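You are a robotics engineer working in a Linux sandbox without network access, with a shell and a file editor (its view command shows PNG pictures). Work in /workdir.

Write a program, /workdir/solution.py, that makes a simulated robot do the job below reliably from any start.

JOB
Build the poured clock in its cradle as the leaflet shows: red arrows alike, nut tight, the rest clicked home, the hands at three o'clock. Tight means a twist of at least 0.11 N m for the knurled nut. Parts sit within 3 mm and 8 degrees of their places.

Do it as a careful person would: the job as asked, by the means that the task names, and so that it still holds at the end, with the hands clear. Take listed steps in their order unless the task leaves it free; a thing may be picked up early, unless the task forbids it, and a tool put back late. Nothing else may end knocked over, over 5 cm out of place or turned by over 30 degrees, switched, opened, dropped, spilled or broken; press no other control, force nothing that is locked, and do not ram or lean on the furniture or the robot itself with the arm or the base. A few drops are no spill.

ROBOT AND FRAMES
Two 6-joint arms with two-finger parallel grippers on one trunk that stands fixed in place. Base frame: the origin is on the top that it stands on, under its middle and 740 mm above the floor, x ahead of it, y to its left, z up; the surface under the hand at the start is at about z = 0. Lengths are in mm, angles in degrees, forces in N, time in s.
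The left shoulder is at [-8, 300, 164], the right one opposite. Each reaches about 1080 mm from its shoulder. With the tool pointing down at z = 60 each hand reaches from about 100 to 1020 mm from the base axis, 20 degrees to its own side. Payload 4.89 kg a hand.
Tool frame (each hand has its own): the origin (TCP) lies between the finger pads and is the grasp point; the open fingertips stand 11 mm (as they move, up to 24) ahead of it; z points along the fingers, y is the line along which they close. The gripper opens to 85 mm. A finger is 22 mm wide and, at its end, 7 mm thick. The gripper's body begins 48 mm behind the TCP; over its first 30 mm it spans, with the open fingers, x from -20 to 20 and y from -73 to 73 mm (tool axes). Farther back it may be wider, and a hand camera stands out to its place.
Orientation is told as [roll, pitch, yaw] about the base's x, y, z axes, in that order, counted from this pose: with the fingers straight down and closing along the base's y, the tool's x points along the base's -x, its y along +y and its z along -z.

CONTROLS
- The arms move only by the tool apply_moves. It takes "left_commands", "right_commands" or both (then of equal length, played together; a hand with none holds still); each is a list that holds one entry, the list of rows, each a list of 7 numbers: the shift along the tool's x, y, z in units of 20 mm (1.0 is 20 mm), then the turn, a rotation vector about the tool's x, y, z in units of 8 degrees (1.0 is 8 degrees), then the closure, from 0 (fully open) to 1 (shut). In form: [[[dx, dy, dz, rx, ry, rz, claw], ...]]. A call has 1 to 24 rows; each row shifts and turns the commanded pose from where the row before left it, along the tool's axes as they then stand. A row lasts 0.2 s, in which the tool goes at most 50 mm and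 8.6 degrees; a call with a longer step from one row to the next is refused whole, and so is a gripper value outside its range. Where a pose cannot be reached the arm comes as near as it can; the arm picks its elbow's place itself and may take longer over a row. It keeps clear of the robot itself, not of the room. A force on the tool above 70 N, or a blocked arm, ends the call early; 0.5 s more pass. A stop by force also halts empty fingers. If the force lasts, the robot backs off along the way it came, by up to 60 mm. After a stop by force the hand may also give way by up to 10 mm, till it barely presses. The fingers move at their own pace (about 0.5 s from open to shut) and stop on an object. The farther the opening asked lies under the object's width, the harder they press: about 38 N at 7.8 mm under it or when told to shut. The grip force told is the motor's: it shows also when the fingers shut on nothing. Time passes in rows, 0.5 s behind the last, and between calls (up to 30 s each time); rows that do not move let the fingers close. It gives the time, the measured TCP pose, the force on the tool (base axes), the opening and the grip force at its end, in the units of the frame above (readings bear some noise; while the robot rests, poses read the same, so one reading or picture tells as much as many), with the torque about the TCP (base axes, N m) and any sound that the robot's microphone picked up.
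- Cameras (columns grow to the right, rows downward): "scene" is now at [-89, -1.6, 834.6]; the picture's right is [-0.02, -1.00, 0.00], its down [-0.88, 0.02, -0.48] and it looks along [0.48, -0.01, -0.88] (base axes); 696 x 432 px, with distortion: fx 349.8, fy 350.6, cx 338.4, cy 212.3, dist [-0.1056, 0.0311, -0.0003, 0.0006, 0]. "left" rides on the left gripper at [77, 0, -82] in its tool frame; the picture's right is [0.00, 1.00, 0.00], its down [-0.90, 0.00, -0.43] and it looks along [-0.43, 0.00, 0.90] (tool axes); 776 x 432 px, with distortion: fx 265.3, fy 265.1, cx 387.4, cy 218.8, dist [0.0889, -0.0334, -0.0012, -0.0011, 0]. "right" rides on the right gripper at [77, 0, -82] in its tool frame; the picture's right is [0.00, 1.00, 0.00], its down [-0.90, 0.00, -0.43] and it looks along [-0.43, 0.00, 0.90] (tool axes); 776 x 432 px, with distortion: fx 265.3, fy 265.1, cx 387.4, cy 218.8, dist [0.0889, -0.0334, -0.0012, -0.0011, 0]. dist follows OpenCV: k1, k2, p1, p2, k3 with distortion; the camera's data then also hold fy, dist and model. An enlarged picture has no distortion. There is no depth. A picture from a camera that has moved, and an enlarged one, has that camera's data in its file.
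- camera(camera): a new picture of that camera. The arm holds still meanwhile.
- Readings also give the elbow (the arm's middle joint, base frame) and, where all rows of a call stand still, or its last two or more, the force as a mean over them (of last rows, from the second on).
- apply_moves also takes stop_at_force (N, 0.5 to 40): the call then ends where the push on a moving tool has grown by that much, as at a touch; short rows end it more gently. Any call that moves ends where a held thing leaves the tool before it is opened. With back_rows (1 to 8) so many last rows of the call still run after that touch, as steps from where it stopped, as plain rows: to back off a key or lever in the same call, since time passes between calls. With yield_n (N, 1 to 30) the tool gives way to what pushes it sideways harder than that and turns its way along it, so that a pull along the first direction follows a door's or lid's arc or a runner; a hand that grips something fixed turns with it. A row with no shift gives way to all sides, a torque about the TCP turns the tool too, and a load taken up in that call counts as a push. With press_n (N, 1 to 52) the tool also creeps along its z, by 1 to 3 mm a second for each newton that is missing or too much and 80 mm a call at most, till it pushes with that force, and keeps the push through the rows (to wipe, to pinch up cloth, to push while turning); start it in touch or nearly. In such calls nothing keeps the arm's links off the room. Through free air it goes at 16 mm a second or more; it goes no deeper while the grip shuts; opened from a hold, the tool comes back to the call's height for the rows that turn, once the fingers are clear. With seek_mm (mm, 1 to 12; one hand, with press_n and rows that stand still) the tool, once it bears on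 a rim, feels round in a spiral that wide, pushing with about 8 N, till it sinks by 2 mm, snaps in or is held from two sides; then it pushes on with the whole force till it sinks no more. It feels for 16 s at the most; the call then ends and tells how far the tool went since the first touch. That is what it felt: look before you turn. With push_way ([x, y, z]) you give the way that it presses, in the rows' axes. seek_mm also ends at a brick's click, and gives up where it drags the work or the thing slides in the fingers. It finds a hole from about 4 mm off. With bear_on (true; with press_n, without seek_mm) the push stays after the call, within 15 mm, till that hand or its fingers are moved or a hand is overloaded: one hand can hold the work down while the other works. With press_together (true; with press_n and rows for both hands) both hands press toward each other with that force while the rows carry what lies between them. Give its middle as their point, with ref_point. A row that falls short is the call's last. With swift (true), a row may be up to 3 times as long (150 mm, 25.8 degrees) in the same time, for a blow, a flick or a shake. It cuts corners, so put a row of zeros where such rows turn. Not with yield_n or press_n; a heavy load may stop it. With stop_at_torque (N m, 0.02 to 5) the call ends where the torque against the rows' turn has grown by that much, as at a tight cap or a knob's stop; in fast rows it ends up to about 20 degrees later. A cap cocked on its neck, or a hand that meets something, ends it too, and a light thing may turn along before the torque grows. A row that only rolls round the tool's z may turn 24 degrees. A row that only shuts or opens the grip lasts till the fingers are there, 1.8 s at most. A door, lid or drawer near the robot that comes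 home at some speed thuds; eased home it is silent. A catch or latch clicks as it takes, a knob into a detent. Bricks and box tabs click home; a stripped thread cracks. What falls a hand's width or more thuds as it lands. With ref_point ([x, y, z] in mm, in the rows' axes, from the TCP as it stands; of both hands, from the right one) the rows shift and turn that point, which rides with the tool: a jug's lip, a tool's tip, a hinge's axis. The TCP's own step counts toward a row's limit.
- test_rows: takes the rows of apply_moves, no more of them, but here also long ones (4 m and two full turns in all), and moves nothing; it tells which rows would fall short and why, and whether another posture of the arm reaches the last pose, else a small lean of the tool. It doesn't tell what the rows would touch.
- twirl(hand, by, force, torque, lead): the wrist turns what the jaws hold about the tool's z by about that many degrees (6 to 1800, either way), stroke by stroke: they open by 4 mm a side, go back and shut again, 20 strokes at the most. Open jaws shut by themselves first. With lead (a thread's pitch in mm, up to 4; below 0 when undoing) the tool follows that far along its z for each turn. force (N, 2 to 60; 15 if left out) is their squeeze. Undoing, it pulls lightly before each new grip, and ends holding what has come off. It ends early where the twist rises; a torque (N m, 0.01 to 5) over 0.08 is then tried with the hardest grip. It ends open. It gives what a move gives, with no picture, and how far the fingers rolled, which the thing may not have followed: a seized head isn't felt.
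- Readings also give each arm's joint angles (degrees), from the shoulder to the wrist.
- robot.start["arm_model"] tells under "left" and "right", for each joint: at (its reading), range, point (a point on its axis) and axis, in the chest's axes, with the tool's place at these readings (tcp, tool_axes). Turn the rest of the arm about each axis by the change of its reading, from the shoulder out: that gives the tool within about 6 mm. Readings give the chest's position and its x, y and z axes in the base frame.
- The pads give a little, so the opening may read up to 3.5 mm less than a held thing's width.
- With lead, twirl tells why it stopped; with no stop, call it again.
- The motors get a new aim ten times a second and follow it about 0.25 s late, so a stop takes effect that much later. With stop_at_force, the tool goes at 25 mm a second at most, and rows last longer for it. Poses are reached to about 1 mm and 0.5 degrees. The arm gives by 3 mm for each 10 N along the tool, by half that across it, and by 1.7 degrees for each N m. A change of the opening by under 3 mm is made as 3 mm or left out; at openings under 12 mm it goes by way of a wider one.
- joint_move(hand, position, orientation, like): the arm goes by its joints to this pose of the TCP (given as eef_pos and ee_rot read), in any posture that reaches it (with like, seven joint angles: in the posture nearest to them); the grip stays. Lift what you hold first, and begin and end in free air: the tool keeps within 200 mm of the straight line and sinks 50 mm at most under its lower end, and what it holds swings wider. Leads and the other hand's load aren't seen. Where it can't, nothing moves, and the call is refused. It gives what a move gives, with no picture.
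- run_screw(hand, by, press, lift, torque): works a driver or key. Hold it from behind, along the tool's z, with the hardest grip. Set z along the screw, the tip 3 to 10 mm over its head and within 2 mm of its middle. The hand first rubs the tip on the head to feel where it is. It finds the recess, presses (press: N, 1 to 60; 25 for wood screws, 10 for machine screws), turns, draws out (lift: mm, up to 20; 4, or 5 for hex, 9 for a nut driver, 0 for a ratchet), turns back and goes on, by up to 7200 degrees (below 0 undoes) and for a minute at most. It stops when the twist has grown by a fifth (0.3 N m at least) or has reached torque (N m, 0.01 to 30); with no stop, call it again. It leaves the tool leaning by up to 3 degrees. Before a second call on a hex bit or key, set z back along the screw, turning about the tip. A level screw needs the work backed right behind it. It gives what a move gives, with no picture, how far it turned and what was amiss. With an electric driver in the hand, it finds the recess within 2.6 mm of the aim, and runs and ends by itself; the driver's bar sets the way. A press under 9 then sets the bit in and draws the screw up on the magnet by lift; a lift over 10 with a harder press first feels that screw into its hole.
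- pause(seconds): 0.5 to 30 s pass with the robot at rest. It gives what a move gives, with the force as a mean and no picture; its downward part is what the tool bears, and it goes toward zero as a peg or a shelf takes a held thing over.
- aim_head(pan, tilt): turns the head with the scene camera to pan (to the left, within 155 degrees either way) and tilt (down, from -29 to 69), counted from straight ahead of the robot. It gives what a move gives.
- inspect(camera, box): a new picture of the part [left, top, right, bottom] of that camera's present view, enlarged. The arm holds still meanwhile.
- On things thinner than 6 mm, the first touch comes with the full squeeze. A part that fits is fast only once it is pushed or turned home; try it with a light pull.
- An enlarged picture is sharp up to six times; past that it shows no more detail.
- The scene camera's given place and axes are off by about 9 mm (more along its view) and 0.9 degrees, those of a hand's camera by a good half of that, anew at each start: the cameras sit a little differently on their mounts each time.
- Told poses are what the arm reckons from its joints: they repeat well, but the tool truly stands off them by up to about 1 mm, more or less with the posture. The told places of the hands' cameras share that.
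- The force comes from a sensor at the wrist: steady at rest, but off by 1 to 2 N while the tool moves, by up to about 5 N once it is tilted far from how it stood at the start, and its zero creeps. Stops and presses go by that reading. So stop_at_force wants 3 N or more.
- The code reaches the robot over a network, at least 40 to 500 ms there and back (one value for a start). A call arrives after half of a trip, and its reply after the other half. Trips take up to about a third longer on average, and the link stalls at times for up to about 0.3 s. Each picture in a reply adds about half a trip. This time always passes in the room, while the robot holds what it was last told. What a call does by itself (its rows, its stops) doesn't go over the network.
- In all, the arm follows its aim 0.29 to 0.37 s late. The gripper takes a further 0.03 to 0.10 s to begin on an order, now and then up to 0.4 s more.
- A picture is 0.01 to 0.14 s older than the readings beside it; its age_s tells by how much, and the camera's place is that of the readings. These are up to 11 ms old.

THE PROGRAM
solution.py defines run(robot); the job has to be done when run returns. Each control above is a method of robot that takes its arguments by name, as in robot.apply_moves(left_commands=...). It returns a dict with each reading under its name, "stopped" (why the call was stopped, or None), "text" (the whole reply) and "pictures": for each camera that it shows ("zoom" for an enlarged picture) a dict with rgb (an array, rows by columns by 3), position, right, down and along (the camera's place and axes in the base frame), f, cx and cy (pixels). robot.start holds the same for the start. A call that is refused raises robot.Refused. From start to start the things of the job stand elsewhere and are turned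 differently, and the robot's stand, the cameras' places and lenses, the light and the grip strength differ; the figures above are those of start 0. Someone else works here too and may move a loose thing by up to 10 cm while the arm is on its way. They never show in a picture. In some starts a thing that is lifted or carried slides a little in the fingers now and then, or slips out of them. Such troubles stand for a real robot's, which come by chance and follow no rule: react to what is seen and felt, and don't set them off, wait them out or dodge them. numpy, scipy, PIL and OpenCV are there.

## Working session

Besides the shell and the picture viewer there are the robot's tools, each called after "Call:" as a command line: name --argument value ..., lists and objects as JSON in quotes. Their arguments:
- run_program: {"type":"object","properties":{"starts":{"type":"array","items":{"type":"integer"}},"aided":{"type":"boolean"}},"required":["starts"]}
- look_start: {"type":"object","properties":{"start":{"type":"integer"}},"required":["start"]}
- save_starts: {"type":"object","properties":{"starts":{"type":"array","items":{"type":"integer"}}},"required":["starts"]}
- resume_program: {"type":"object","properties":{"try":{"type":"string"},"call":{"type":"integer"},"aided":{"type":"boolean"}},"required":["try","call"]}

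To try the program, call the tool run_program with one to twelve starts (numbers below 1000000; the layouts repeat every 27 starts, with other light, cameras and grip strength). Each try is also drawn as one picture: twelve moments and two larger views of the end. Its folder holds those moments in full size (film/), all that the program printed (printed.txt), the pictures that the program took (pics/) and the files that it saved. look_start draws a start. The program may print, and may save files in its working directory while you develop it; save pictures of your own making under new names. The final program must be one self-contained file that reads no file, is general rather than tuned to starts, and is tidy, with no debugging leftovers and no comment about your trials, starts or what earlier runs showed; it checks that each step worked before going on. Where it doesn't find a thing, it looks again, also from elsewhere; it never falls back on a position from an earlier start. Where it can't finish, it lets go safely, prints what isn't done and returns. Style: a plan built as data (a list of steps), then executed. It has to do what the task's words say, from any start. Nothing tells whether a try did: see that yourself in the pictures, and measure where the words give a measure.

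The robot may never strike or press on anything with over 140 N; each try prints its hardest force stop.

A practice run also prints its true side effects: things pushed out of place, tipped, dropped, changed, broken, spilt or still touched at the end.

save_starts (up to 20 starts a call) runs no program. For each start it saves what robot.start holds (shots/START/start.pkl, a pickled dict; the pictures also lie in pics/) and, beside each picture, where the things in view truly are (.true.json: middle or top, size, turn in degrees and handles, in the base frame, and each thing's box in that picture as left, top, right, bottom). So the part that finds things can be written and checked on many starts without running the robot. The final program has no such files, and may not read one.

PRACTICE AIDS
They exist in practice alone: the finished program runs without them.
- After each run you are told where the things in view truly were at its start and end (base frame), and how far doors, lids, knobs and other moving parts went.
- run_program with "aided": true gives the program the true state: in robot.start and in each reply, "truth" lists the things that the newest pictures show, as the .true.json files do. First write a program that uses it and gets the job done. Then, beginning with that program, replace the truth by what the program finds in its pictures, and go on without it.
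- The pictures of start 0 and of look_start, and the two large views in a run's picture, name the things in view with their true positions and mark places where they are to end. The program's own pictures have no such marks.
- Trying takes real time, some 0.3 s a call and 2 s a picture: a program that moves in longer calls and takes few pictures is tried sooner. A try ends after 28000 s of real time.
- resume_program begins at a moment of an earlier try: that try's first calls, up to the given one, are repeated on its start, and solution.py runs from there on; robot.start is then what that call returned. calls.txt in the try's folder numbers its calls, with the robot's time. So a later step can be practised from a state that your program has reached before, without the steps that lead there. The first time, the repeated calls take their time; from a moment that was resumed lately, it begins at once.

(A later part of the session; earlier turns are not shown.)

Call:
run_program --starts '[120,121,122,123,124,125,126,127,128,129,130,131]'

```text
start 120: the program ran to its end; ended at 3098 s after 1358 calls; force stops 0; side effects: none; picture: runs/045_start120/film.png
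truly, at the start (base frame, mm): clock movement middle [166.0, 156.0, 28.0], turned 100.0 degrees; poured clock face middle [358.0, 343.0, 65.0], turned -13.0 degrees; dial washer middle [354.0, -213.0, 14.0], turned -97.0 degrees; knurled nut middle [48.0, -185.0, 4.0], turned -168.0 degrees; large hour marker middle [303.0, 114.0, 17.0], turned 155.0 degrees; large hour marker middle [353.0, 104.0, 17.0], turned 135.0 degrees; large hour marker middle [378.0, 8.0, 17.0], turned -158.0 degrees; large hour marker middle [252.0, 94.0, 17.0], turned 43.0 degrees; small hour marker middle [413.0, -227.0, 11.0], turned -86.0 degrees; small hour marker middle [85.0, -69.0, 7.0], turned 0.0 degrees; small hour marker middle [328.0, -373.0, 7.0], turned -152.0 degrees; small hour marker middle [116.0, -244.0, 7.0], turned 167.0 degrees; small hour marker middle [476.0, -260.0, 7.0], turned -84.0 degrees; small hour marker middle [413.0, 148.0, 7.0], turned 131.0 degrees; small hour marker middle [130.0, 21.0, 7.0], turned 4.0 degrees; small hour marker middle [461.0, 24.0, 7.0], turned 161.0 degrees
truly, at the end (base frame, mm): poured clock face middle [311.0, 60.0, 64.0], turned -94.0 degrees; dial washer middle [311.0, 60.0, 70.0], turned -104.0 degrees; knurled nut middle [311.0, 61.0, 76.0], turned 157.0 degrees; large hour marker middle [306.0, -20.0, 70.0], turned 57.0 degrees; large hour marker middle [231.0, 65.0, 70.0], turned 117.0 degrees; large hour marker middle [391.0, 55.0, 70.0], turned 164.0 degrees; large hour marker middle [316.0, 140.0, 70.0], turned 27.0 degrees; small hour marker middle [346.0, -12.0, 70.0], turned -92.0 degrees; small hour marker middle [377.0, 16.0, 70.0], turned -94.0 degrees; small hour marker middle [244.0, 104.0, 70.0], turned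 27.0 degrees; small hour marker middle [239.0, 24.0, 70.0], turned 119.0 degrees; small hour marker middle [267.0, -7.0, 70.0], turned -92.0 degrees; small hour marker middle [275.0, 132.0, 70.0], turned 115.0 degrees; small hour marker middle [355.0, 127.0, 70.0], turned 80.0 degrees; small hour marker middle [383.0, 96.0, 70.0], turned 104.0 degrees; short hour hand middle [310.0, 45.0, 85.0], turned -94.0 degrees
5  DONE
real 4749 s

start 121: the program ran to its end; ended at 2683 s after 1198 calls; force stops 0; side effects: none; picture: runs/045_start121/film.png
truly, at the start (base frame, mm): clock movement middle [86.0, 214.0, 28.0], turned 143.0 degrees; poured clock face middle [379.0, 421.0, 65.0], turned -60.0 degrees; dial washer middle [382.0, -163.0, 10.0], turned -88.0 degrees; knurled nut middle [78.0, -33.0, 4.0], turned 102.0 degrees; large hour marker middle [248.0, 111.0, 17.0], turned -70.0 degrees; large hour marker middle [118.0, 60.0, 8.0], turned -106.0 degrees; large hour marker middle [216.0, 14.0, 8.0], turned 142.0 degrees; small hour marker middle [229.0, 234.0, 7.0], turned 36.0 degrees; small hour marker middle [332.0, -237.0, 7.0], turned 2.0 degrees; small hour marker middle [464.0, -22.0, 7.0], turned -129.0 degrees; small hour marker middle [333.0, 160.0, 16.0], turned -134.0 degrees; small hour marker middle [162.0, -76.0, 7.0], turned -146.0 degrees; small hour marker middle [451.0, -157.0, 7.0], turned 168.0 degrees; small hour marker middle [469.0, -287.0, 7.0], turned -111.0 degrees; small hour marker middle [314.0, -272.0, 7.0], turned -105.0 degrees; short hour hand middle [362.0, -97.0, 15.0], turned -85.0 degrees
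truly, at the end (base frame, mm): poured clock face middle [311.0, 110.0, 64.0], turned -90.0 degrees; dial washer middle [311.0, 110.0, 70.0], turned -94.0 degrees; knurled nut middle [311.0, 110.0, 76.0], turned -141.0 degrees; large hour marker middle [231.0, 110.0, 70.0], turned 140.0 degrees; large hour marker middle [311.0, 190.0, 70.0], turned 38.0 degrees; large hour marker middle [311.0, 30.0, 70.0], turned -79.0 degrees; large hour marker middle [391.0, 110.0, 70.0], turned 134.0 degrees; small hour marker middle [380.0, 150.0, 70.0], turned -91.0 degrees; small hour marker middle [271.0, 41.0, 70.0], turned -92.0 degrees; small hour marker middle [242.0, 150.0, 70.0], turned 71.0 degrees; small hour marker middle [271.0, 179.0, 70.0], turned 100.0 degrees; small hour marker middle [351.0, 179.0, 70.0], turned -88.0 degrees; small hour marker middle [242.0, 70.0, 70.0], turned -70.0 degrees; small hour marker middle [351.0, 41.0, 70.0], turned -92.0 degrees; small hour marker middle [380.0, 70.0, 70.0], turned -91.0 degrees; short hour hand middle [311.0, 94.0, 85.0], turned -90.0 degrees
1  DONE
real 4482 s

start 122: the program ran to its end; ended at 3403 s after 1380 calls; force stops 0; side effects: none; picture: runs/045_start122/film.png
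truly, at the start (base frame, mm): clock movement middle [226.0, 23.0, 28.0], turned -124.0 degrees; poured clock face middle [351.0, 333.0, 65.0], turned -56.0 degrees; dial washer middle [417.0, -161.0, 14.0], turned -74.0 degrees; knurled nut middle [314.0, -260.0, 8.0], turned 24.0 degrees; large hour marker middle [424.0, -19.0, 8.0], turned 63.0 degrees; large hour marker middle [419.0, -245.0, 8.0], turned -28.0 degrees; large hour marker middle [118.0, -129.0, 8.0], turned 69.0 degrees; large hour marker middle [193.0, -48.0, 8.0], turned 73.0 degrees; small hour marker middle [485.0, 162.0, 7.0], turned 162.0 degrees; small hour marker middle [362.0, -269.0, 7.0], turned -50.0 degrees; small hour marker middle [468.0, -176.0, 11.0], turned 111.0 degrees; small hour marker middle [148.0, -310.0, 7.0], turned -132.0 degrees; small hour marker middle [190.0, -140.0, 7.0], turned -121.0 degrees; small hour marker middle [113.0, -65.0, 7.0], turned 129.0 degrees; small hour marker middle [429.0, 44.0, 16.0], turned 38.0 degrees; small hour marker middle [488.0, 248.0, 7.0], turned -122.0 degrees
truly, at the end (base frame, mm): poured clock face middle [360.0, 111.0, 64.0], turned -89.0 degrees; dial washer middle [360.0, 111.0, 70.0], turned -69.0 degrees; knurled nut middle [360.0, 110.0, 76.0], turned 6.0 degrees; large hour marker middle [280.0, 109.0, 70.0], turned 70.0 degrees; large hour marker middle [440.0, 112.0, 70.0], turned -34.0 degrees; large hour marker middle [362.0, 31.0, 70.0], turned 11.0 degrees; large hour marker middle [359.0, 191.0, 70.0], turned 75.0 degrees; small hour marker middle [292.0, 69.0, 70.0], turned -135.0 degrees; small hour marker middle [322.0, 41.0, 70.0], turned -90.0 degrees; small hour marker middle [430.0, 72.0, 70.0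], turned -90.0 degrees; small hour marker middle [319.0, 179.0, 70.0], turned -1.0 degrees; small hour marker middle [402.0, 42.0, 70.0], turned -93.0 degrees; small hour marker middle [429.0, 152.0, 70.0], turned -76.0 degrees; small hour marker middle [399.0, 181.0, 70.0], turned 91.0 degrees; small hour marker middle [290.0, 149.0, 70.0], turned -110.0 degrees; short hour hand middle [361.0, 94.0, 85.0], turned -89.0 degrees
4  DONE
real 5089 s

start 123: the program ran to its end; ended at 1223 s after 678 calls; force stops 0; side effects: none; picture: runs/045_start123/film.png
truly, at the start (base frame, mm): clock movement middle [99.0, 118.0, 28.0], turned 110.0 degrees; poured clock face middle [299.0, 334.0, 65.0], turned -66.0 degrees; dial washer middle [362.0, -215.0, 14.0], turned -94.0 degrees; knurled nut middle [211.0, -290.0, 8.0], turned 74.0 degrees; large hour marker middle [75.0, -220.0, 8.0], turned 77.0 degrees; large hour marker middle [355.0, 37.0, 17.0], turned 75.0 degrees; large hour marker middle [452.0, -23.0, 8.0], turned 117.0 degrees; large hour marker middle [173.0, 0.0, 8.0], turned 154.0 degrees; small hour marker middle [285.0, 119.0, 16.0], turned 101.0 degrees; small hour marker middle [381.0, -284.0, 7.0], turned 66.0 degrees; small hour marker middle [502.0, -224.0, 7.0], turned -24.0 degrees; small hour marker middle [91.0, -106.0, 7.0], turned 40.0 degrees; small hour marker middle [206.0, -43.0, 7.0], turned -177.0 degrees; small hour marker middle [169.0, -68.0, 7.0], turned -167.0 degrees; small hour marker middle [189.0, 121.0, 7.0], turned -150.0 degrees; short hour hand middle [364.0, -131.0, 15.0], turned -88.0 degrees
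truly, at the end (base frame, mm): clock movement middle [309.0, 59.0, 72.0], turned 0.0 degrees; poured clock face middle [272.0, 194.0, 45.0], turned -98.0 degrees; dial washer middle [362.0, -215.0, 14.0], turned -94.0 degrees; knurled nut middle [211.0, -290.0, 8.0], turned 74.0 degrees; large hour marker middle [75.0, -220.0, 8.0], turned 77.0 degrees; large hour marker middle [136.0, 227.0, 7.0], turned -69.0 degrees; large hour marker middle [452.0, -23.0, 8.0], turned 117.0 degrees; large hour marker middle [173.0, 0.0, 8.0], turned 154.0 degrees; small hour marker middle [430.0, 183.0, 7.0], turned 90.0 degrees; small hour marker middle [381.0, -284.0, 7.0], turned 66.0 degrees; small hour marker middle [502.0, -224.0, 7.0], turned -24.0 degrees; small hour marker middle [91.0, -106.0, 7.0], turned 40.0 degrees; small hour marker middle [116.0, -295.0, 7.0], turned -70.0 degrees; small hour marker middle [206.0, -43.0, 7.0], turned -177.0 degrees; small hour marker middle [169.0, -68.0, 7.0], turned -167.0 degrees; small hour marker middle [189.0, 121.0, 7.0], turned -150.0 degrees
9  GAVE UP at 3
real 2205 s

start 124: the program ran to its end; ended at 2749 s after 1251 calls; force stops 0; side effects: none; picture: runs/045_start124/film.png
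truly, at the start (base frame, mm): poured clock face middle [416.0, 399.0, 65.0], turned -34.0 degrees; dial washer middle [430.0, -69.0, 11.0], turned -100.0 degrees; knurled nut middle [466.0, -124.0, 4.0], turned -41.0 degrees; large hour marker middle [214.0, 137.0, 8.0], turned -161.0 degrees; large hour marker middle [105.0, -27.0, 8.0], turned -28.0 degrees; large hour marker middle [403.0, 88.0, 8.0], turned 99.0 degrees; large hour marker middle [434.0, 222.0, 17.0], turned -121.0 degrees; small hour marker middle [459.0, -272.0, 7.0], turned 24.0 degrees; small hour marker middle [381.0, 142.0, 16.0], turned 19.0 degrees; small hour marker middle [244.0, -155.0, 8.0], turned -158.0 degrees; small hour marker middle [162.0, -15.0, 7.0], turned 173.0 degrees; small hour marker middle [301.0, 77.0, 6.0], turned -95.0 degrees; small hour marker middle [254.0, -250.0, 7.0], turned 164.0 degrees; small hour marker middle [120.0, 98.0, 7.0], turned -57.0 degrees; small hour marker middle [226.0, -43.0, 7.0], turned 61.0 degrees; short hour hand middle [410.0, 20.0, 15.0], turned -90.0 degrees
truly, at the end (base frame, mm): poured clock face middle [361.0, 210.0, 64.0], turned -88.0 degrees; dial washer middle [361.0, 210.0, 70.0], turned -100.0 degrees; knurled nut middle [361.0, 210.0, 76.0], turned -49.0 degrees; large hour marker middle [358.0, 290.0, 70.0], turned 70.0 degrees; large hour marker middle [281.0, 207.0, 70.0], turned -170.0 degrees; large hour marker middle [441.0, 213.0, 70.0], turned 155.0 degrees; large hour marker middle [364.0, 130.0, 70.0], turned -106.0 degrees; small hour marker middle [432.0, 173.0, 70.0], turned -100.0 degrees; small hour marker middle [318.0, 278.0, 70.0], turned 70.0 degrees; small hour marker middle [324.0, 139.0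, 70.0], turned -136.0 degrees; small hour marker middle [403.0, 142.0, 70.0], turned -167.0 degrees; small hour marker middle [290.0, 247.0, 70.0], turned 80.0 degrees; small hour marker middle [428.0, 253.0, 70.0], turned 95.0 degrees; small hour marker middle [398.0, 281.0, 70.0], turned 93.0 degrees; small hour marker middle [293.0, 167.0, 70.0], turned -70.0 degrees; short hour hand middle [361.0, 194.0, 85.0], turned -88.0 degrees
3  DONE
real 4511 s

start 125: the program ran to its end; ended at 2553 s after 1087 calls; force stops 0; side effects: none; picture: runs/045_start125/film.png
truly, at the start (base frame, mm): clock movement middle [152.0, -57.0, 28.0], turned 26.0 degrees; poured clock face middle [306.0, 172.0, 65.0], turned -52.0 degrees; dial washer middle [433.0, -316.0, 10.0], turned -102.0 degrees; knurled nut middle [210.0, -300.0, 4.0], turned 112.0 degrees; large hour marker middle [168.0, -325.0, 8.0], turned -71.0 degrees; large hour marker middle [484.0, -162.0, 8.0], turned -29.0 degrees; large hour marker middle [489.0, -81.0, 8.0], turned -166.0 degrees; large hour marker middle [374.0, -402.0, 8.0], turned 94.0 degrees; small hour marker middle [171.0, -130.0, 7.0], turned -39.0 degrees; small hour marker middle [214.0, -118.0, 7.0], turned 173.0 degrees; small hour marker middle [391.0, -490.0, 7.0], turned -47.0 degrees; small hour marker middle [302.0, -30.0, 16.0], turned -6.0 degrees; small hour marker middle [196.0, 117.0, 7.0], turned 107.0 degrees; small hour marker middle [422.0, -61.0, 16.0], turned 26.0 degrees; small hour marker middle [308.0, -375.0, 11.0], turned 141.0 degrees; small hour marker middle [313.0, -89.0, 16.0], turned -107.0 degrees
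truly, at the end (base frame, mm): clock movement middle [361.0, -39.0, 72.0], turned 90.0 degrees; poured clock face middle [361.0, -39.0, 64.0], turned -87.0 degrees; dial washer middle [361.0, -39.0, 70.0], turned -98.0 degrees; knurled nut middle [361.0, -39.0, 76.0], turned -96.0 degrees; large hour marker middle [365.0, -119.0, 70.0], turned -169.0 degrees; large hour marker middle [281.0, -43.0, 70.0], turned -36.0 degrees; large hour marker middle [357.0, 41.0, 70.0], turned -172.0 degrees; large hour marker middle [441.0, -35.0, 70.0], turned 99.0 degrees; small hour marker middle [405.0, -106.0, 70.0], turned -91.0 degrees; small hour marker middle [432.0, -75.0, 70.0], turned -91.0 degrees; small hour marker middle [325.0, -110.0, 70.0], turned -92.0 degrees; small hour marker middle [290.0, -3.0, 70.0], turned 109.0 degrees; small hour marker middle [397.0, 32.0, 70.0], turned 92.0 degrees; small hour marker middle [428.0, 5.0, 70.0], turned 66.0 degrees; small hour marker middle [294.0, -83.0, 70.0], turned 116.0 degrees; small hour marker middle [317.0, 28.0, 70.0], turned 74.0 degrees
2  DONE
real 4101 s

start 126: the program ran to its end; ended at 3000 s after 1365 calls; force stops 0; side effects: none; picture: runs/045_start126/film.png
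truly, at the start (base frame, mm): clock movement middle [223.0, 411.0, 28.0], turned -52.0 degrees; poured clock face middle [441.0, 388.0, 65.0], turned -13.0 degrees; dial washer middle [424.0, -163.0, 12.0], turned -84.0 degrees; knurled nut middle [200.0, -197.0, 4.0], turned 88.0 degrees; large hour marker middle [220.0, -394.0, 8.0], turned -24.0 degrees; large hour marker middle [496.0, -168.0, 8.0], turned -105.0 degrees; large hour marker middle [441.0, -299.0, 8.0], turned 128.0 degrees; large hour marker middle [247.0, 6.0, 8.0], turned 53.0 degrees; small hour marker middle [492.0, 156.0, 7.0], turned -145.0 degrees; small hour marker middle [314.0, 99.0, 16.0], turned 15.0 degrees; small hour marker middle [206.0, -101.0, 7.0], turned 12.0 degrees; small hour marker middle [297.0, 59.0, 16.0], turned -156.0 degrees; small hour marker middle [357.0, 34.0, 16.0], turned 60.0 degrees; small hour marker middle [461.0, -231.0, 7.0], turned -57.0 degrees; small hour marker middle [468.0, 79.0, 6.0], turned -24.0 degrees; small hour marker middle [401.0, 139.0, 16.0], turned -113.0 degrees
truly, at the end (base frame, mm): clock movement middle [361.0, 111.0, 72.0], turned 90.0 degrees; poured clock face middle [360.0, 110.0, 64.0], turned -91.0 degrees; dial washer middle [360.0, 110.0, 70.0], turned -102.0 degrees; knurled nut middle [361.0, 111.0, 76.0], turned 81.0 degrees; large hour marker middle [359.0, 30.0, 70.0], turned -66.0 degrees; large hour marker middle [440.0, 109.0, 70.0], turned -101.0 degrees; large hour marker middle [361.0, 190.0, 70.0], turned 122.0 degrees; large hour marker middle [280.0, 112.0, 70.0], turned -102.0 degrees; small hour marker middle [429.0, 70.0, 70.0], turned -108.0 degrees; small hour marker middle [430.0, 150.0, 70.0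], turned 78.0 degrees; small hour marker middle [319.0, 42.0, 70.0], turned -70.0 degrees; small hour marker middle [292.0, 151.0, 70.0], turned 119.0 degrees; small hour marker middle [399.0, 41.0, 70.0], turned -81.0 degrees; small hour marker middle [290.0, 71.0, 70.0], turned 135.0 degrees; small hour marker middle [401.0, 179.0, 70.0], turned 154.0 degrees; small hour marker middle [321.0, 180.0, 70.0], turned 98.0 degrees
3  DONE
real 4877 s

start 127: the program ran to its end; ended at 3050 s after 1416 calls; force stops 0; side effects: none; picture: runs/045_start127/film.png
truly, at the start (base frame, mm): clock movement middle [80.0, 157.0, 28.0], turned -177.0 degrees; poured clock face middle [349.0, 352.0, 65.0], turned -53.0 degrees; dial washer middle [366.0, -215.0, 14.0], turned -93.0 degrees; knurled nut middle [65.0, -82.0, 4.0], turned -8.0 degrees; large hour marker middle [405.0, 194.0, 8.0], turned -41.0 degrees; large hour marker middle [364.0, -319.0, 8.0], turned 139.0 degrees; large hour marker middle [183.0, 20.0, 8.0], turned -120.0 degrees; large hour marker middle [453.0, 31.0, 8.0], turned -78.0 degrees; small hour marker middle [412.0, -214.0, 11.0], turned -105.0 degrees; small hour marker middle [411.0, -45.0, 7.0], turned 77.0 degrees; small hour marker middle [86.0, -250.0, 7.0], turned -73.0 degrees; small hour marker middle [131.0, -7.0, 7.0], turned -68.0 degrees; small hour marker middle [176.0, -196.0, 7.0], turned -150.0 degrees; small hour marker middle [158.0, -65.0, 7.0], turned -120.0 degrees; small hour marker middle [464.0, -77.0, 7.0], turned 95.0 degrees; small hour marker middle [373.0, 29.0, 16.0], turned -96.0 degrees
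truly, at the end (base frame, mm): poured clock face middle [311.0, 60.0, 64.0], turned -90.0 degrees; dial washer middle [311.0, 60.0, 70.0], turned -101.0 degrees; knurled nut middle [311.0, 59.0, 76.0], turned -14.0 degrees; large hour marker middle [231.0, 59.0, 70.0], turned -34.0 degrees; large hour marker middle [311.0, 140.0, 70.0], turned 144.0 degrees; large hour marker middle [391.0, 60.0, 70.0], turned -126.0 degrees; large hour marker middle [311.0, -20.0, 70.0], turned -68.0 degrees; small hour marker middle [351.0, -9.0, 70.0], turned -89.0 degrees; small hour marker middle [242.0, 20.0, 70.0], turned -71.0 degrees; small hour marker middle [271.0, 129.0, 70.0], turned 43.0 degrees; small hour marker middle [271.0, -10.0, 70.0], turned -94.0 degrees; small hour marker middle [351.0, 129.0, 70.0], turned 94.0 degrees; small hour marker middle [241.0, 100.0, 70.0], turned 15.0 degrees; small hour marker middle [380.0, 20.0, 70.0], turned -90.0 degrees; small hour marker middle [380.0, 100.0, 70.0], turned 109.0 degrees; short hour hand middle [311.0, 43.0, 85.0], turned -89.0 degrees
3  DONE
real 4889 s

start 128: the program ran to its end; ended at 3068 s after 1848 calls; force stops 1, the hardest at 70 N; side effects: none; picture: runs/045_start128/film.png
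truly, at the start (base frame, mm): clock movement middle [67.0, 160.0, 28.0], turned 7.0 degrees; poured clock face middle [321.0, 253.0, 65.0], turned -18.0 degrees; dial washer middle [310.0, -265.0, 14.0], turned -90.0 degrees; knurled nut middle [367.0, -373.0, 4.0], turned 158.0 degrees; large hour marker middle [244.0, -36.0, 17.0], turned 92.0 degrees; large hour marker middle [70.0, -79.0, 8.0], turned 153.0 degrees; large hour marker middle [95.0, -215.0, 8.0], turned 48.0 degrees; large hour marker middle [396.0, 132.0, 8.0], turned -122.0 degrees; small hour marker middle [112.0, -57.0, 7.0], turned -172.0 degrees; small hour marker middle [397.0, 45.0, 7.0], turned -114.0 degrees; small hour marker middle [389.0, -9.0, 7.0], turned -56.0 degrees; small hour marker middle [297.0, 121.0, 8.0], turned 91.0 degrees; small hour marker middle [268.0, 67.0, 16.0], turned -45.0 degrees; small hour marker middle [371.0, -81.0, 7.0], turned -164.0 degrees; small hour marker middle [182.0, 1.0, 16.0], turned 40.0 degrees; small hour marker middle [218.0, 176.0, 7.0], turned 58.0 degrees
truly, at the end (base frame, mm): poured clock face middle [215.0, 189.0, 46.0], turned 88.0 degrees; dial washer middle [213.0, 191.0, 52.0], turned 89.0 degrees; knurled nut middle [210.0, 191.0, 57.0], turned -30.0 degrees; large hour marker middle [286.0, 191.0, 85.0], turned -156.0 degrees; large hour marker middle [210.0, 111.0, 60.0], turned -22.0 degrees; large hour marker middle [215.0, 270.0, 43.0], turned -132.0 degrees; large hour marker middle [140.0, 189.0, 19.0], turned 53.0 degrees; small hour marker middle [252.0, 259.0, 61.0], turned -58.0 degrees; small hour marker middle [275.0, 151.0, 84.0], turned -76.0 degrees; small hour marker middle [277.0, 231.0, 76.0], turned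 -77.0 degrees; small hour marker middle [148.0, 149.0, 27.0], turned 98.0 degrees; small hour marker middle [179.0, 258.0, 28.0], turned 45.0 degrees; small hour marker middle [151.0, 229.0, 19.0], turned -113.0 degrees; small hour marker middle [247.0, 122.0, 75.0], turned -108.0 degrees; small hour marker middle [174.0, 121.0, 43.0], turned -88.0 degrees; short hour hand middle [207.0, 208.0, 63.0], turned 87.0 degrees
1  the minute hand is no longer in the fingers
CAP
real 5304 s

start 129: the program ran to its end; ended at 3511 s after 1599 calls; force stops 0; side effects: none; picture: runs/045_start129/film.png
truly, at the start (base frame, mm): clock movement middle [51.0, 136.0, 28.0], turned 85.0 degrees; poured clock face middle [328.0, 351.0, 65.0], turned -14.0 degrees; dial washer middle [370.0, -215.0, 14.0], turned -94.0 degrees; knurled nut middle [82.0, -183.0, 4.0], turned -155.0 degrees; large hour marker middle [357.0, 5.0, 17.0], turned 176.0 degrees; large hour marker middle [424.0, 1.0, 8.0], turned 16.0 degrees; large hour marker middle [197.0, 225.0, 8.0], turned -167.0 degrees; large hour marker middle [252.0, 83.0, 17.0], turned -126.0 degrees; small hour marker middle [355.0, 178.0, 7.0], turned 166.0 degrees; small hour marker middle [488.0, -193.0, 7.0], turned 129.0 degrees; small hour marker middle [490.0, -257.0, 7.0], turned -118.0 degrees; small hour marker middle [184.0, 11.0, 7.0], turned -82.0 degrees; small hour marker middle [325.0, 115.0, 16.0], turned 59.0 degrees; small hour marker middle [260.0, -329.0, 11.0], turned -21.0 degrees; small hour marker middle [173.0, -330.0, 7.0], turned -31.0 degrees; short hour hand middle [358.0, -135.0, 15.0], turned -83.0 degrees
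truly, at the end (base frame, mm): poured clock face middle [311.0, 61.0, 64.0], turned -91.0 degrees; dial washer middle [311.0, 61.0, 70.0], turned -95.0 degrees; knurled nut middle [311.0, 61.0, 76.0], turned 157.0 degrees; large hour marker middle [391.0, 60.0, 70.0], turned 48.0 degrees; large hour marker middle [310.0, -19.0, 70.0], turned 40.0 degrees; large hour marker middle [312.0, 141.0, 70.0], turned -164.0 degrees; large hour marker middle [231.0, 62.0, 70.0], turned -126.0 degrees; small hour marker middle [272.0, 131.0, 70.0], turned 109.0 degrees; small hour marker middle [380.0, 20.0, 70.0], turned -87.0 degrees; small hour marker middle [241.0, 22.0, 70.0], turned -68.0 degrees; small hour marker middle [350.0, -9.0, 70.0], turned -91.0 degrees; small hour marker middle [381.0, 100.0, 70.0], turned -72.0 degrees; small hour marker middle [352.0, 130.0, 70.0], turned 64.0 degrees; small hour marker middle [270.0, -8.0, 70.0], turned -114.0 degrees; small hour marker middle [242.0, 102.0, 70.0], turned -118.0 degrees; short hour hand middle [311.0, 45.0, 85.0], turned -90.0 degrees
5  DONE
real 5325 s

start 130: the program ran to its end; ended at 2889 s after 1373 calls; force stops 0; side effects: none; picture: runs/045_start130/film.png
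truly, at the start (base frame, mm): clock movement middle [187.0, 288.0, 28.0], turned 135.0 degrees; poured clock face middle [396.0, 519.0, 65.0], turned -41.0 degrees; dial washer middle [410.0, -65.0, 14.0], turned -90.0 degrees; knurled nut middle [55.0, 84.0, 4.0], turned 112.0 degrees; large hour marker middle [200.0, 190.0, 8.0], turned 48.0 degrees; large hour marker middle [107.0, 109.0, 8.0], turned -86.0 degrees; large hour marker middle [437.0, -134.0, 8.0], turned 103.0 degrees; large hour marker middle [404.0, 98.0, 8.0], turned -142.0 degrees; small hour marker middle [267.0, -163.0, 11.0], turned -22.0 degrees; small hour marker middle [207.0, 94.0, 7.0], turned 21.0 degrees; small hour marker middle [250.0, 177.0, 7.0], turned 19.0 degrees; small hour marker middle [495.0, 260.0, 7.0], turned 107.0 degrees; small hour marker middle [366.0, -145.0, 7.0], turned -41.0 degrees; small hour marker middle [303.0, 185.0, 16.0], turned 119.0 degrees; small hour marker middle [286.0, 115.0, 7.0], turned 165.0 degrees; small hour marker middle [239.0, 128.0, 7.0], turned -157.0 degrees
truly, at the end (base frame, mm): clock movement middle [361.0, 210.0, 72.0], turned -90.0 degrees; poured clock face middle [361.0, 209.0, 64.0], turned -91.0 degrees; dial washer middle [361.0, 209.0, 70.0], turned -99.0 degrees; knurled nut middle [361.0, 210.0, 76.0], turned -75.0 degrees; large hour marker middle [441.0, 208.0, 70.0], turned 53.0 degrees; large hour marker middle [281.0, 210.0, 70.0], turned -89.0 degrees; large hour marker middle [361.0, 289.0, 70.0], turned 109.0 degrees; large hour marker middle [360.0, 129.0, 70.0], turned -86.0 degrees; small hour marker middle [320.0, 140.0, 70.0], turned -44.0 degrees; small hour marker middle [292.0, 250.0, 70.0],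 turned -78.0 degrees; small hour marker middle [430.0, 248.0, 70.0], turned -45.0 degrees; small hour marker middle [321.0, 279.0, 70.0], turned 53.0 degrees; small hour marker middle [430.0, 168.0, 70.0], turned -89.0 degrees; small hour marker middle [291.0, 170.0, 70.0], turned 169.0 degrees; small hour marker middle [400.0, 139.0, 70.0], turned -107.0 degrees; small hour marker middle [401.0, 278.0, 70.0], turned 100.0 degrees
4  DONE
real 4474 s

start 131: the program ran to its end; ended at 3292 s after 1423 calls; force stops 0; side effects: none; picture: runs/045_start131/film.png
truly, at the start (base frame, mm): clock movement middle [177.0, 191.0, 28.0], turned 147.0 degrees; poured clock face middle [382.0, 358.0, 65.0], turned -63.0 degrees; dial washer middle [366.0, -201.0, 10.0], turned -95.0 degrees; knurled nut middle [308.0, -357.0, 4.0], turned 96.0 degrees; large hour marker middle [374.0, 139.0, 17.0], turned 9.0 degrees; large hour marker middle [183.0, -18.0, 8.0], turned -32.0 degrees; large hour marker middle [270.0, 207.0, 8.0], turned 114.0 degrees; large hour marker middle [155.0, 84.0, 8.0], turned 169.0 degrees; small hour marker middle [8.0, -122.0, 7.0], turned -40.0 degrees; small hour marker middle [255.0, -413.0, 7.0], turned 57.0 degrees; small hour marker middle [364.0, 48.0, 16.0], turned 96.0 degrees; small hour marker middle [466.0, 85.0, 7.0], turned 63.0 degrees; small hour marker middle [456.0, -51.0, 7.0], turned -135.0 degrees; small hour marker middle [161.0, -15.0, 7.0], turned -10.0 degrees; small hour marker middle [439.0, -191.0, 10.0], turned 94.0 degrees; short hour hand middle [362.0, -136.0, 15.0], turned -91.0 degrees
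truly, at the end (base frame, mm): poured clock face middle [311.0, 59.0, 64.0], turned -88.0 degrees; dial washer middle [311.0, 59.0, 70.0], turned -20.0 degrees; knurled nut middle [311.0, 59.0, 76.0], turned 69.0 degrees; large hour marker middle [391.0, 62.0, 70.0], turned -82.0 degrees; large hour marker middle [231.0, 57.0, 70.0], turned 154.0 degrees; large hour marker middle [314.0, -21.0, 70.0], turned 117.0 degrees; large hour marker middle [308.0, 139.0, 70.0], turned 28.0 degrees; small hour marker middle [240.0, 97.0, 70.0], turned -44.0 degrees; small hour marker middle [353.0, -9.0, 70.0], turned -91.0 degrees; small hour marker middle [273.0, -11.0, 70.0], turned -74.0 degrees; small hour marker middle [379.0, 102.0, 70.0], turned 47.0 degrees; small hour marker middle [348.0, 130.0, 70.0], turned 89.0 degrees; small hour marker middle [269.0, 127.0, 70.0], turned 79.0 degrees; small hour marker middle [243.0, 17.0, 70.0], turned -90.0 degrees; small hour marker middle [381.0, 22.0, 70.0], turned -77.0 degrees; short hour hand middle [311.0, 43.0, 85.0], turned -88.0 degrees
4  DONE
real 4986 s
```

```bash
cd /workdir; awk '/^STEP 22/{on=1} on' runs/045_start128/log.txt | grep -v -E '^ID|test_|inspe' | head -48 | cut -c1-200; echo; awk '/^STEP 3/{on=1} on' runs/045_start123/log.txt | grep -v -E '^ID|test_|inspe' | head -24 | cut -c1-260
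```

```text
STEP 22 1161 click the minute hand on, pointing at twelve real4104 cpu502
>> examine minute hand [359.3 -189.3 14.6] t1 b-90 fit0.78
1163 apply t=2382.8  R7 p[384.5 -139.1 144.4] r[0.1 -0.1 -0.2] F[0.9 -0.2 0.8] g7.2/0 
1165 apply t=2384.6  R5 p[383.9 -239.1 143.6] r[0.1 0.3 -0.2] F[0.7 -0.1 1.0] g7.2/0 
<< examine minute hand [360.3 -189.1 14.3] t2 b-90 fit0.76 35s
1169 apply t=2398.3  R16 p[360.3 -165.8 81.9] r[0.2 -0.2 90.3] F[0.5 0.5 0.7] g25.2/0 
>> still_there 
<< still_there True 1s
>> grasp right minute hand [360.3 -189.1 14.3] t2 b-90 fit0.76 w16.0 gap25 skew0.0 lean0 held[-3.1 -0.0 25.5] at[360.2 -166.1 37.3]
1171 apply t=2401.3 {'stop_at_force': 4.0} R9 p[359.9 -165.8 36.9] r[0.2 -0.2 90.3] F[0.2 0.7 1.2] g25.2/0 
1172 apply t=2402.4  R1 p[359.9 -165.8 36.9] r[0.2 -0.2 90.3] F[0.2 0.7 1.3] g16.0/37 
1173 apply t=2404.0  R4 p[359.6 -165.9 61.4] r[0.2 -0.1 90.3] F[0.2 0.3 0.7] g16.0/37 
>> bring_over 
1175 apply t=2409.1  R21 p[260.9 10.6 155.7] r[-0.2 1.5 -178.2] F[0.4 0.1 1.3] g16.0/37 
1176 apply t=2410.9  R5 p[260.3 10.6 131.1] r[-0.2 1.6 -178.2] F[0.7 0.2 1.1] g16.0/37 
>> find_blade 
<< find_blade 0.0 1s
<< bring_over [258.4 10.5 89.0] 11s
1178 apply t=2412.8 {'stop_at_force': 4.0} R7 p[260.7 10.7 123.6] r[-0.2 1.6 -178.2] F[0.5 0.7 1.5] g16.0/37 stopped in row 5 (right hand): the force on the tool changed by as much as was asked; the c
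1179 apply t=2421.1 {'press_n': 9, 'push_way': [-0.03106137157050043, -2.1183152135940845e-06, 0.9995174791826663], 'seek_mm': 4} R4 p[261.1 10.0 120.5] r[-0.4 0.6 -178.0] F[0.3 0.3 8.9] g3.5/32 the r
1180 apply t=2422.2 {'stop_at_force': 4.0} R3 p[260.9 10.1 120.5] r[-0.4 0.9 -178.0] F[-0.2 0.7 1.1] g3.5/32 stopped in row 3 (right hand): the force on the tool changed by as much as was asked; the c
1181 apply t=2427.9 {'press_n': 9, 'push_way': [-0.010471784116245792, 0.006980877511029889, 0.9999208014070908], 'seek_mm': 4} R4 p[259.3 11.4 120.6] r[0.1 1.6 -178.1] F[-1.4 0.1 8.8] g3.5/32 the rig
1182 apply t=2429.0 {'stop_at_force': 4.0} R3 p[259.4 11.4 120.6] r[0.1 1.7 -178.1] F[0.2 0.0 1.5] g3.5/32 stopped in row 3 (right hand): the force on the tool changed by as much as was asked; the com
1183 apply t=2435.2 {'press_n': 9, 'push_way': [-0.027921638723568884, -0.0017446478886188025, 0.9996085925474709], 'seek_mm': 4} R4 p[261.1 9.9 120.3] r[0.0 1.0 -178.0] F[-0.1 -1.0 8.8] g3.5/32 the r
1184 apply t=2436.3 {'stop_at_force': 4.0} R3 p[261.0 10.0 120.3] r[0.0 1.2 -178.0] F[0.8 0.3 1.9] g3.5/32 stopped in row 3 (right hand): the force on the tool changed by as much as was asked; the com
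1185 apply t=2437.9  R4 p[260.8 9.9 146.8] r[0.0 1.7 -178.0] F[0.6 0.5 -1.9] g3.5/32 
!! click the minute hand on, pointing at twelve: the minute hand is no longer in the fingers
>> put_down right
1187 apply t=2443.7  R24 p[202.5 192.3 115.1] r[0.1 -0.1 0.1] F[-0.7 0.7 0.5] g3.5/32 
1188 apply t=2444.7  R4 p[204.5 193.7 104.2] r[0.2 -0.4 0.2] F[0.6 1.0 0.7] g0.0/28 stops so far: 1, the hardest at 70 N|stopped in row 3 (right hand): the force on the tool passed its limit at 70 N (
1189 apply t=2445.8 {'stop_at_force': 4.0} R24 p[204.2 193.7 103.2] r[0.2 -0.4 0.2] F[0.4 0.2 1.8] g0.0/27 stops so far: 1, the hardest at 70 N|stopped in row 3 (right hand): the force on the tool cha
1190 apply t=2447.0  R1 p[204.2 193.7 103.2] r[0.2 -0.4 0.2] F[0.2 0.4 1.0] g24.8/0 stops so far: 1, the hardest at 70 N
1191 apply t=2448.6  R4 p[203.9 193.5 138.4] r[0.2 -0.4 0.2] F[-0.0 0.2 1.2] g24.8/0 stops so far: 1, the hardest at 70 N
1193 apply t=2455.2  R24 p[420.8 -673.7 432.7] r[0.2 -0.1 0.2] F[0.1 0.6 0.4] g24.8/0 stops so far: 1, the hardest at 70 N
1194 apply t=2460.0  R16 p[-123.9 -820.1 548.6] r[0.2 0.0 0.0] F[0.5 0.6 0.0] g24.8/0 stops so far: 1, the hardest at 70 N
>> search minute hand
1196 apply t=2466.4  L24 p[360.0 451.3 327.8] r[0.4 -0.2 29.4] F[-0.3 -0.3 0.9] g16.0/0 stops so far: 1, the hardest at 70 N
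1197 apply t=2468.9  L9 p[220.9 235.8 219.9] r[0.2 -0.1 70.1] F[-0.3 -1.8 1.4] g16.0/0 stops so far: 1, the hardest at 70 N
1227 apply t=2487.7  L24 p[176.3 172.3 220.1] r[0.1 0.1 -116.5] F[0.0 -0.7 1.4] g16.0/0 stops so far: 1, the hardest at 70 N
1228 apply t=2489.5  L5 p[171.1 164.8 220.0] r[0.0 0.1 -139.9] F[-0.4 -0.8 0.8] g16.0/0 stops so far: 1, the hardest at 70 N
1262 apply t=2522.2  L24 p[264.0 64.5 236.4] r[0.2 0.0 46.8] F[-0.8 -0.8 0.0] g16.0/0 stops so far: 1, the hardest at 70 N
1263 apply t=2523.9  L5 p[275.6 52.2 238.3] r[0.3 0.0 70.0] F[-0.5 -0.9 0.9] g16.0/0 stops so far: 1, the hardest at 70 N
1273 apply t=2532.5  L24 p[231.4 -10.7 238.1] r[-0.2 0.1 -116.6] F[-0.5 -0.5 0.7] g16.0/0 stops so far: 1, the hardest at 70 N
1274 apply t=2534.2  L5 p[225.6 -19.0 238.9] r[-0.2 0.1 -139.7] F[-0.7 -0.6 1.1] g16.0/0 stops so far: 1, the hardest at 70 N
1283 apply t=2547.3  L24 p[276.4 221.3 243.4] r[0.4 0.0 52.0] F[-1.3 -0.8 1.8] g16.0/0 stops so far: 1, the hardest at 70 N
1284 apply t=2549.7  L8 p[288.2 281.1 244.9] r[0.1 0.0 99.9] F[-0.2 -1.2 0.9] g16.0/0 stops so far: 1, the hardest at 70 N
1306 apply t=2565.8  L18 p[89.4 267.4 245.3] r[0.2 0.1 -20.0] F[-0.8 -0.8 0.8] g16.0/0 stops so far: 1, the hardest at 70 N
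>> examine minute hand [206.2 186.8 11.2] t64 b-110 fit0.40

STEP 3 271 lay the face on it, red arrows alike real1491 cpu225
>> find_face 
273 apply t=553.3  L10 p[342.8 333.7 238.6] r[0.0 0.0 0.1] F[-0.9 0.7 -1.2] g24.1/0 
<< find_face [299.1 333.5 68.9] 24.5 6s
276 apply t=560.5  L24 p[-20.2 852.9 549.3] r[0.0 -0.2 0.1] F[-0.3 0.0 -1.1] g24.1/0 
277 apply t=562.1  L3 p[-129.9 817.9 549.1] r[0.0 -0.1 0.1] F[0.0 -0.1 -1.6] g24.1/0 
279 apply t=568.1  L24 p[389.6 540.1 296.7] r[-0.1 0.0 -36.8] F[0.1 0.2 -1.4] g60.1/0 
280 apply t=570.7  L9 p[295.3 447.5 146.4] r[0.1 -0.2 -88.6] F[-0.5 0.1 -2.0] g60.1/0 
282 apply t=577.1  R24 p[421.8 -409.3 346.3] r[0.0 0.1 21.6] F[0.1 -0.8 0.7] g60.1/0 
283 apply t=581.5  R18 p[302.5 219.7 150.5] r[-0.3 0.2 90.8] F[0.0 -0.1 0.3] g60.1/0 
287 apply t=584.1  L2 p[295.2 448.0 100.9] r[0.1 -0.2 -88.6] F[-0.2 0.2 -1.0] g60.1/0 R2 p[302.9 220.0 105.9] r[-0.3 -0.3 91.3] F[0.4 -0.4 0.5] g60.1/0 
288 apply t=586.3 {'stop_at_force': 6} L7 p[295.1 447.6 76.1] r[0.1 -0.2 -88.6] F[-0.2 0.3 -0.6] g60.1/0 R7 p[303.0 220.0 80.8] r[-0.2 -0.1 91.2] F[0.3 -0.5 0.6] g60.1/0 
289 apply t=588.5  L7 p[295.7 441.2 76.0] r[0.1 -0.2 -88.6] F[-0.3 0.2 -1.1] g60.1/0 R7 p[303.1 226.6 80.8] r[-0.2 -0.1 91.2] F[0.1 -1.0 0.3] g60.1/0 
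290 apply t=590.0  L4 p[296.0 439.9 76.1] r[0.1 0.0 -88.4] F[1.6 4.0 -1.5] g60.1/0 R4 p[303.0 227.7 80.9] r[-0.1 0.0 91.4] F[-0.2 -5.1 1.1] g60.5/0 
291 apply t=591.6  L4 p[296.3 439.7 76.6] r[0.3 0.3 -88.5] F[1.4 10.9 -1.8] g60.1/1 R4 p[303.0 228.0 80.7] r[-0.1 0.3 91.7] F[-0.5 -11.0 1.9] g60.5/1 
292 apply t=593.0  L3 p[296.2 439.7 76.6] r[0.3 0.5 -88.4] F[1.6 13.9 -1.6] g60.1/1 R3 p[303.1 228.1 80.7] r[0.0 0.5 91.8] F[-0.5 -14.8 2.8] g60.5/1 
293 apply t=594.4  L3 p[296.5 439.3 77.0] r[0.3 0.7 -88.5] F[0.5 17.3 -1.3] g60.1/0 R3 p[303.1 228.0 80.5] r[0.0 0.7 91.7] F[-0.9 -18.5 3.3] g60.5/1 
294 apply t=597.0  L9 p[295.8 438.3 125.9] r[0.2 0.3 -87.8] F[-1.0 14.1 -2.3] g60.1/0 R9 p[303.4 228.8 128.8] r[-0.2 0.6 90.4] F[0.7 -14.0 -1.6] g60.1/0 the left upper arm leant on something, up to 11 N
295 apply t=602.2  L22 p[346.2 155.0 126.4] r[0.0 0.0 -110.9] F[-0.5 0.1 -1.0] g60.1/0 R22 p[275.1 -33.7 130.0] r[0.1 -0.1 69.0] F[0.1 -0.5 0.0] g60.1/0 
296 apply t=603.2  L1 p[346.2 155.1 126.4] r[0.0 0.0 -110.9] F[-0.4 0.6 -1.0] g60.1/0 R1 p[275.0 -33.7 130.0] r[0.1 -0.1 69.0] F[0.1 -0.1 -0.0] g60.1/0 
297 apply t=608.3  L21 p[295.7 434.5 125.3] r[0.2 0.1 -88.7] F[0.0 -0.4 -1.2] g60.1/0 R21 p[302.4 233.5 130.5] r[0.1 0.1 91.1] F[0.4 -0.8 -0.2] g60.1/0 
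298 apply t=612.8 {'stop_at_force': 6} L14 p[296.1 434.6 72.8] r[0.2 0.1 -88.7] F[-0.6 0.7 -0.9] g60.1/0 R14 p[301.9 233.2 77.4] r[0.1 0.1 91.1] F[0.5 -0.5 0.2] g60.1/0 
299 apply t=615.0  L7 p[295.9 450.5 72.2] r[0.1 0.1 -88.7] F[0.3 0.1 -1.0] g60.1/0 R7 p[301.9 217.1 76.9] r[0.1 0.0 91.1] F[0.1 0.1 -0.2] g60.1/0 
300 apply t=616.8  L5 p[295.8 450.0 152.4] r[0.2 0.1 -88.7] F[-0.8 -0.2 -1.3] g60.1/0 R5 p[302.0 217.3 157.4] r[0.0 -0.1 91.1] F[-0.1 -0.7 -0.1] g60.1/0 
```

```bash
cd /workdir && cat src/58_face.py
```

```text
# ---------------------------------------------------------------- carrying the face

class FaceCarry:
    """One trip of the face to the shaft, squeezed by its rim between the sides of both hands' open fingers."""

    GAP, LIFT, SQUEEZE = 60.0, 50.0, 14.0
    RADIUS = np.sqrt(FACE_RADIUS ** 2 - (GAP / 2) ** 2)

    def __init__(self, rig, room, goal):
        self.rig, self.planner, self.face, self.goal = rig, Planner(rig, copy(room)), room.face, goal
        self.planner.room.face = None
        self.swing, self.lean, self.side, self.radius, self.zero = 0.0, 0.0, 90.0, self.RADIUS + 8, None

    def hands(self, share, lift, aside=0 * UP):
        """Both hands' poses a share of the way along, their cameras looking inwards."""
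        side = self.side + self.swing * (share - 0.5)
        centre = self.face.p + (self.goal.p - self.face.p) * share + aside + (lift - FACE_THICKNESS) * UP
        return {h: holding(vec(-PAD / 2, 0, tip_ahead(self.GAP) - 3), centre + SIDE[h] * self.radius * heading(side),
                           tool_axes(side + 180 * (h == "left"), -self.lean)) for h in HANDS}

    def paths(self, shares):
        poses = [self.hands(share, self.LIFT) for share in shares]
        return {h: [pose[h] for pose in poses] for h in HANDS}

    @property
    def shares(self):
        return np.linspace(0, 1, int(max(apart(self.face.p, self.goal.p) / 14, abs(self.swing) / 3.5, 1)) + 2)

    def trip(self):
        """Both hands' paths from the face's place to the shaft, as close together as they may come."""
        self.radius = self.RADIUS - 10
        ends, way = (self.hands(0, 0), self.hands(1, 0)), self.paths(self.shares)
        self.radius = self.RADIUS + 8
        return {h: [ends[0][h], *way[h], ends[1][h]] for h in HANDS}

    def has_room(self):
        """Whether both hands can come down at either end of the trip, and the arms stay apart on it."""
        arms, trip = self.rig.arms, self.trip()
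        return (all(arms[h].can_take(pose) for h in HANDS for pose in trip[h])
                and all(self.rig.keeps_off(trip[h], self.rig.tall, 4) for h in HANDS)
                and all(self.planner.allows(h, self.hands(share, 0)[h], self.GAP, rise=70) for share, h in product((0, 1), HANDS))
                and all(gap_between(*arms["left"].balls(left), *arms["right"].balls(right)) > 40
                        for left, right in zip(trip["left"], trip["right"])))

    def approach(self):
        """Brings the hands to opposite sides of the face, from where they can turn it as far as may be on the trip."""
        rig, wanted = self.rig, np.clip(wrap(self.goal.yaw - self.face.yaw), -90, 90)
        sides = sorted(range(20, 161, 10), key=lambda side: abs(side - 90))
        for self.swing, self.lean, self.side in product(wanted * vec(1, 0.6, 0.3, 0), (0, 9), sides):
            with suppress(Trouble):
                if self.has_room():
                    for hand in HANDS:
                        rig.park(hand)
                    for hand in HANDS:
                        rig.set_gap(hand, self.GAP)
                        rig.travel(hand, self.hands(0, 70)[hand], rest=2)
                    if rig.can_follow(self.trip()):
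                        return
        raise Trouble("the hands cannot reach round the face")

    def squeeze(self, share):
        """The smaller of the forces with which the hands press on the rim."""
        inward = heading(self.side + self.swing * (share - 0.5))
        return min(SIDE[h] * (self.rig.force(h) - self.zero[h]) @ inward for h in HANDS)

    def take(self):
        rig = self.rig
        seen, rings = face_from_rings([rig.look(hand, self.face.p, 1.2) for hand in HANDS], self.face)
        if rings < 6 or apart(seen.p, self.face.p) > 3:
            raise Trouble("the face is no longer where it was")
        rig.move_both(self.hands(0, 25), 25)
        if rig.move_both(self.hands(0, 0), 5, rest=2, stop_at_force=6):
            raise Trouble("the fingers met something beside the face")
        self.zero = {h: rig.force(h) for h in HANDS}
        for self.radius in self.RADIUS + vec(1, -1, -3, -4, -5, -6, -7, -8, -9):
            rig.move_both(self.hands(0, 0), 1.5, rest=2)
            if self.squeeze(0) > self.SQUEEZE:
                return
        raise Trouble("the hands get no hold on the face")

    def lower(self, share, aside=0 * UP):
        """Lets the face down till it bears on something, where the hands give way by themselves."""
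        self.rig.move_both(self.hands(share, -3, aside), 4, stop_at_force=6)

    def threads(self, aside):
        """Lets the face down over the tip of the shaft without easing the squeeze; tells whether the tip found the hole."""
        borne = []
        for lift in (self.LIFT - 4, 41, 37, 33):
            self.rig.move_both(self.hands(1, lift, aside), 2, rest=2)
            borne.append(sum(self.rig.force(h)[2] for h in HANDS))
            if borne[-1] - borne[0] > 7:
                self.rig.move_both(self.hands(1, self.LIFT - 4, aside), 4)
                return False
        return True

    def carry(self):
        rig = self.rig
        rig.move_both(self.hands(0, self.LIFT), 8, rest=2)
        if self.squeeze(0) < self.SQUEEZE / 2:
            raise Trouble("the face did not come along")
        stopped = rig.play(self.paths(self.shares[1:]), rest=2)
        if stopped or self.squeeze(1) < self.SQUEEZE / 3:
            raise Trouble("the face did not arrive over the shaft")
        for aside in [0 * UP, *circle(3, 6)]:
            if self.threads(aside):
                return self.lower(1, aside)
        raise Trouble("the face does not go over the shaft")

    def take_back(self):
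        """Returns the face from wherever it has got to on its way."""
        middle = (self.rig.aim["left"].p + self.rig.aim["right"].p) / 2
        share = min(self.shares, key=lambda share: apart(self.face.p + (self.goal.p - self.face.p) * share, middle))
        self.rig.move_both(self.hands(share, self.LIFT), 8)
        self.rig.play(self.paths(self.shares[self.shares <= share][::-1]))
        self.lower(0)

    def let_go(self):
        rig = self.rig
        rig.play({h: [Pose(rig.aim[h].to_base(vec(out, 0, 0)), rig.aim[h].R) for out in (1, 2, 3, 5, 8, 12, 16)] for h in HANDS})
        rig.move_both({h: rig.aim[h].shifted(80 * UP) for h in HANDS}, 30, rest=2)
        rig.aim = {h: rig.pose(h) for h in HANDS}

    def run(self):
        self.approach()
        try:
            self.take()
            try:
                self.carry()
            except Trouble:
                self.take_back()
                raise
        finally:
            self.let_go()
```

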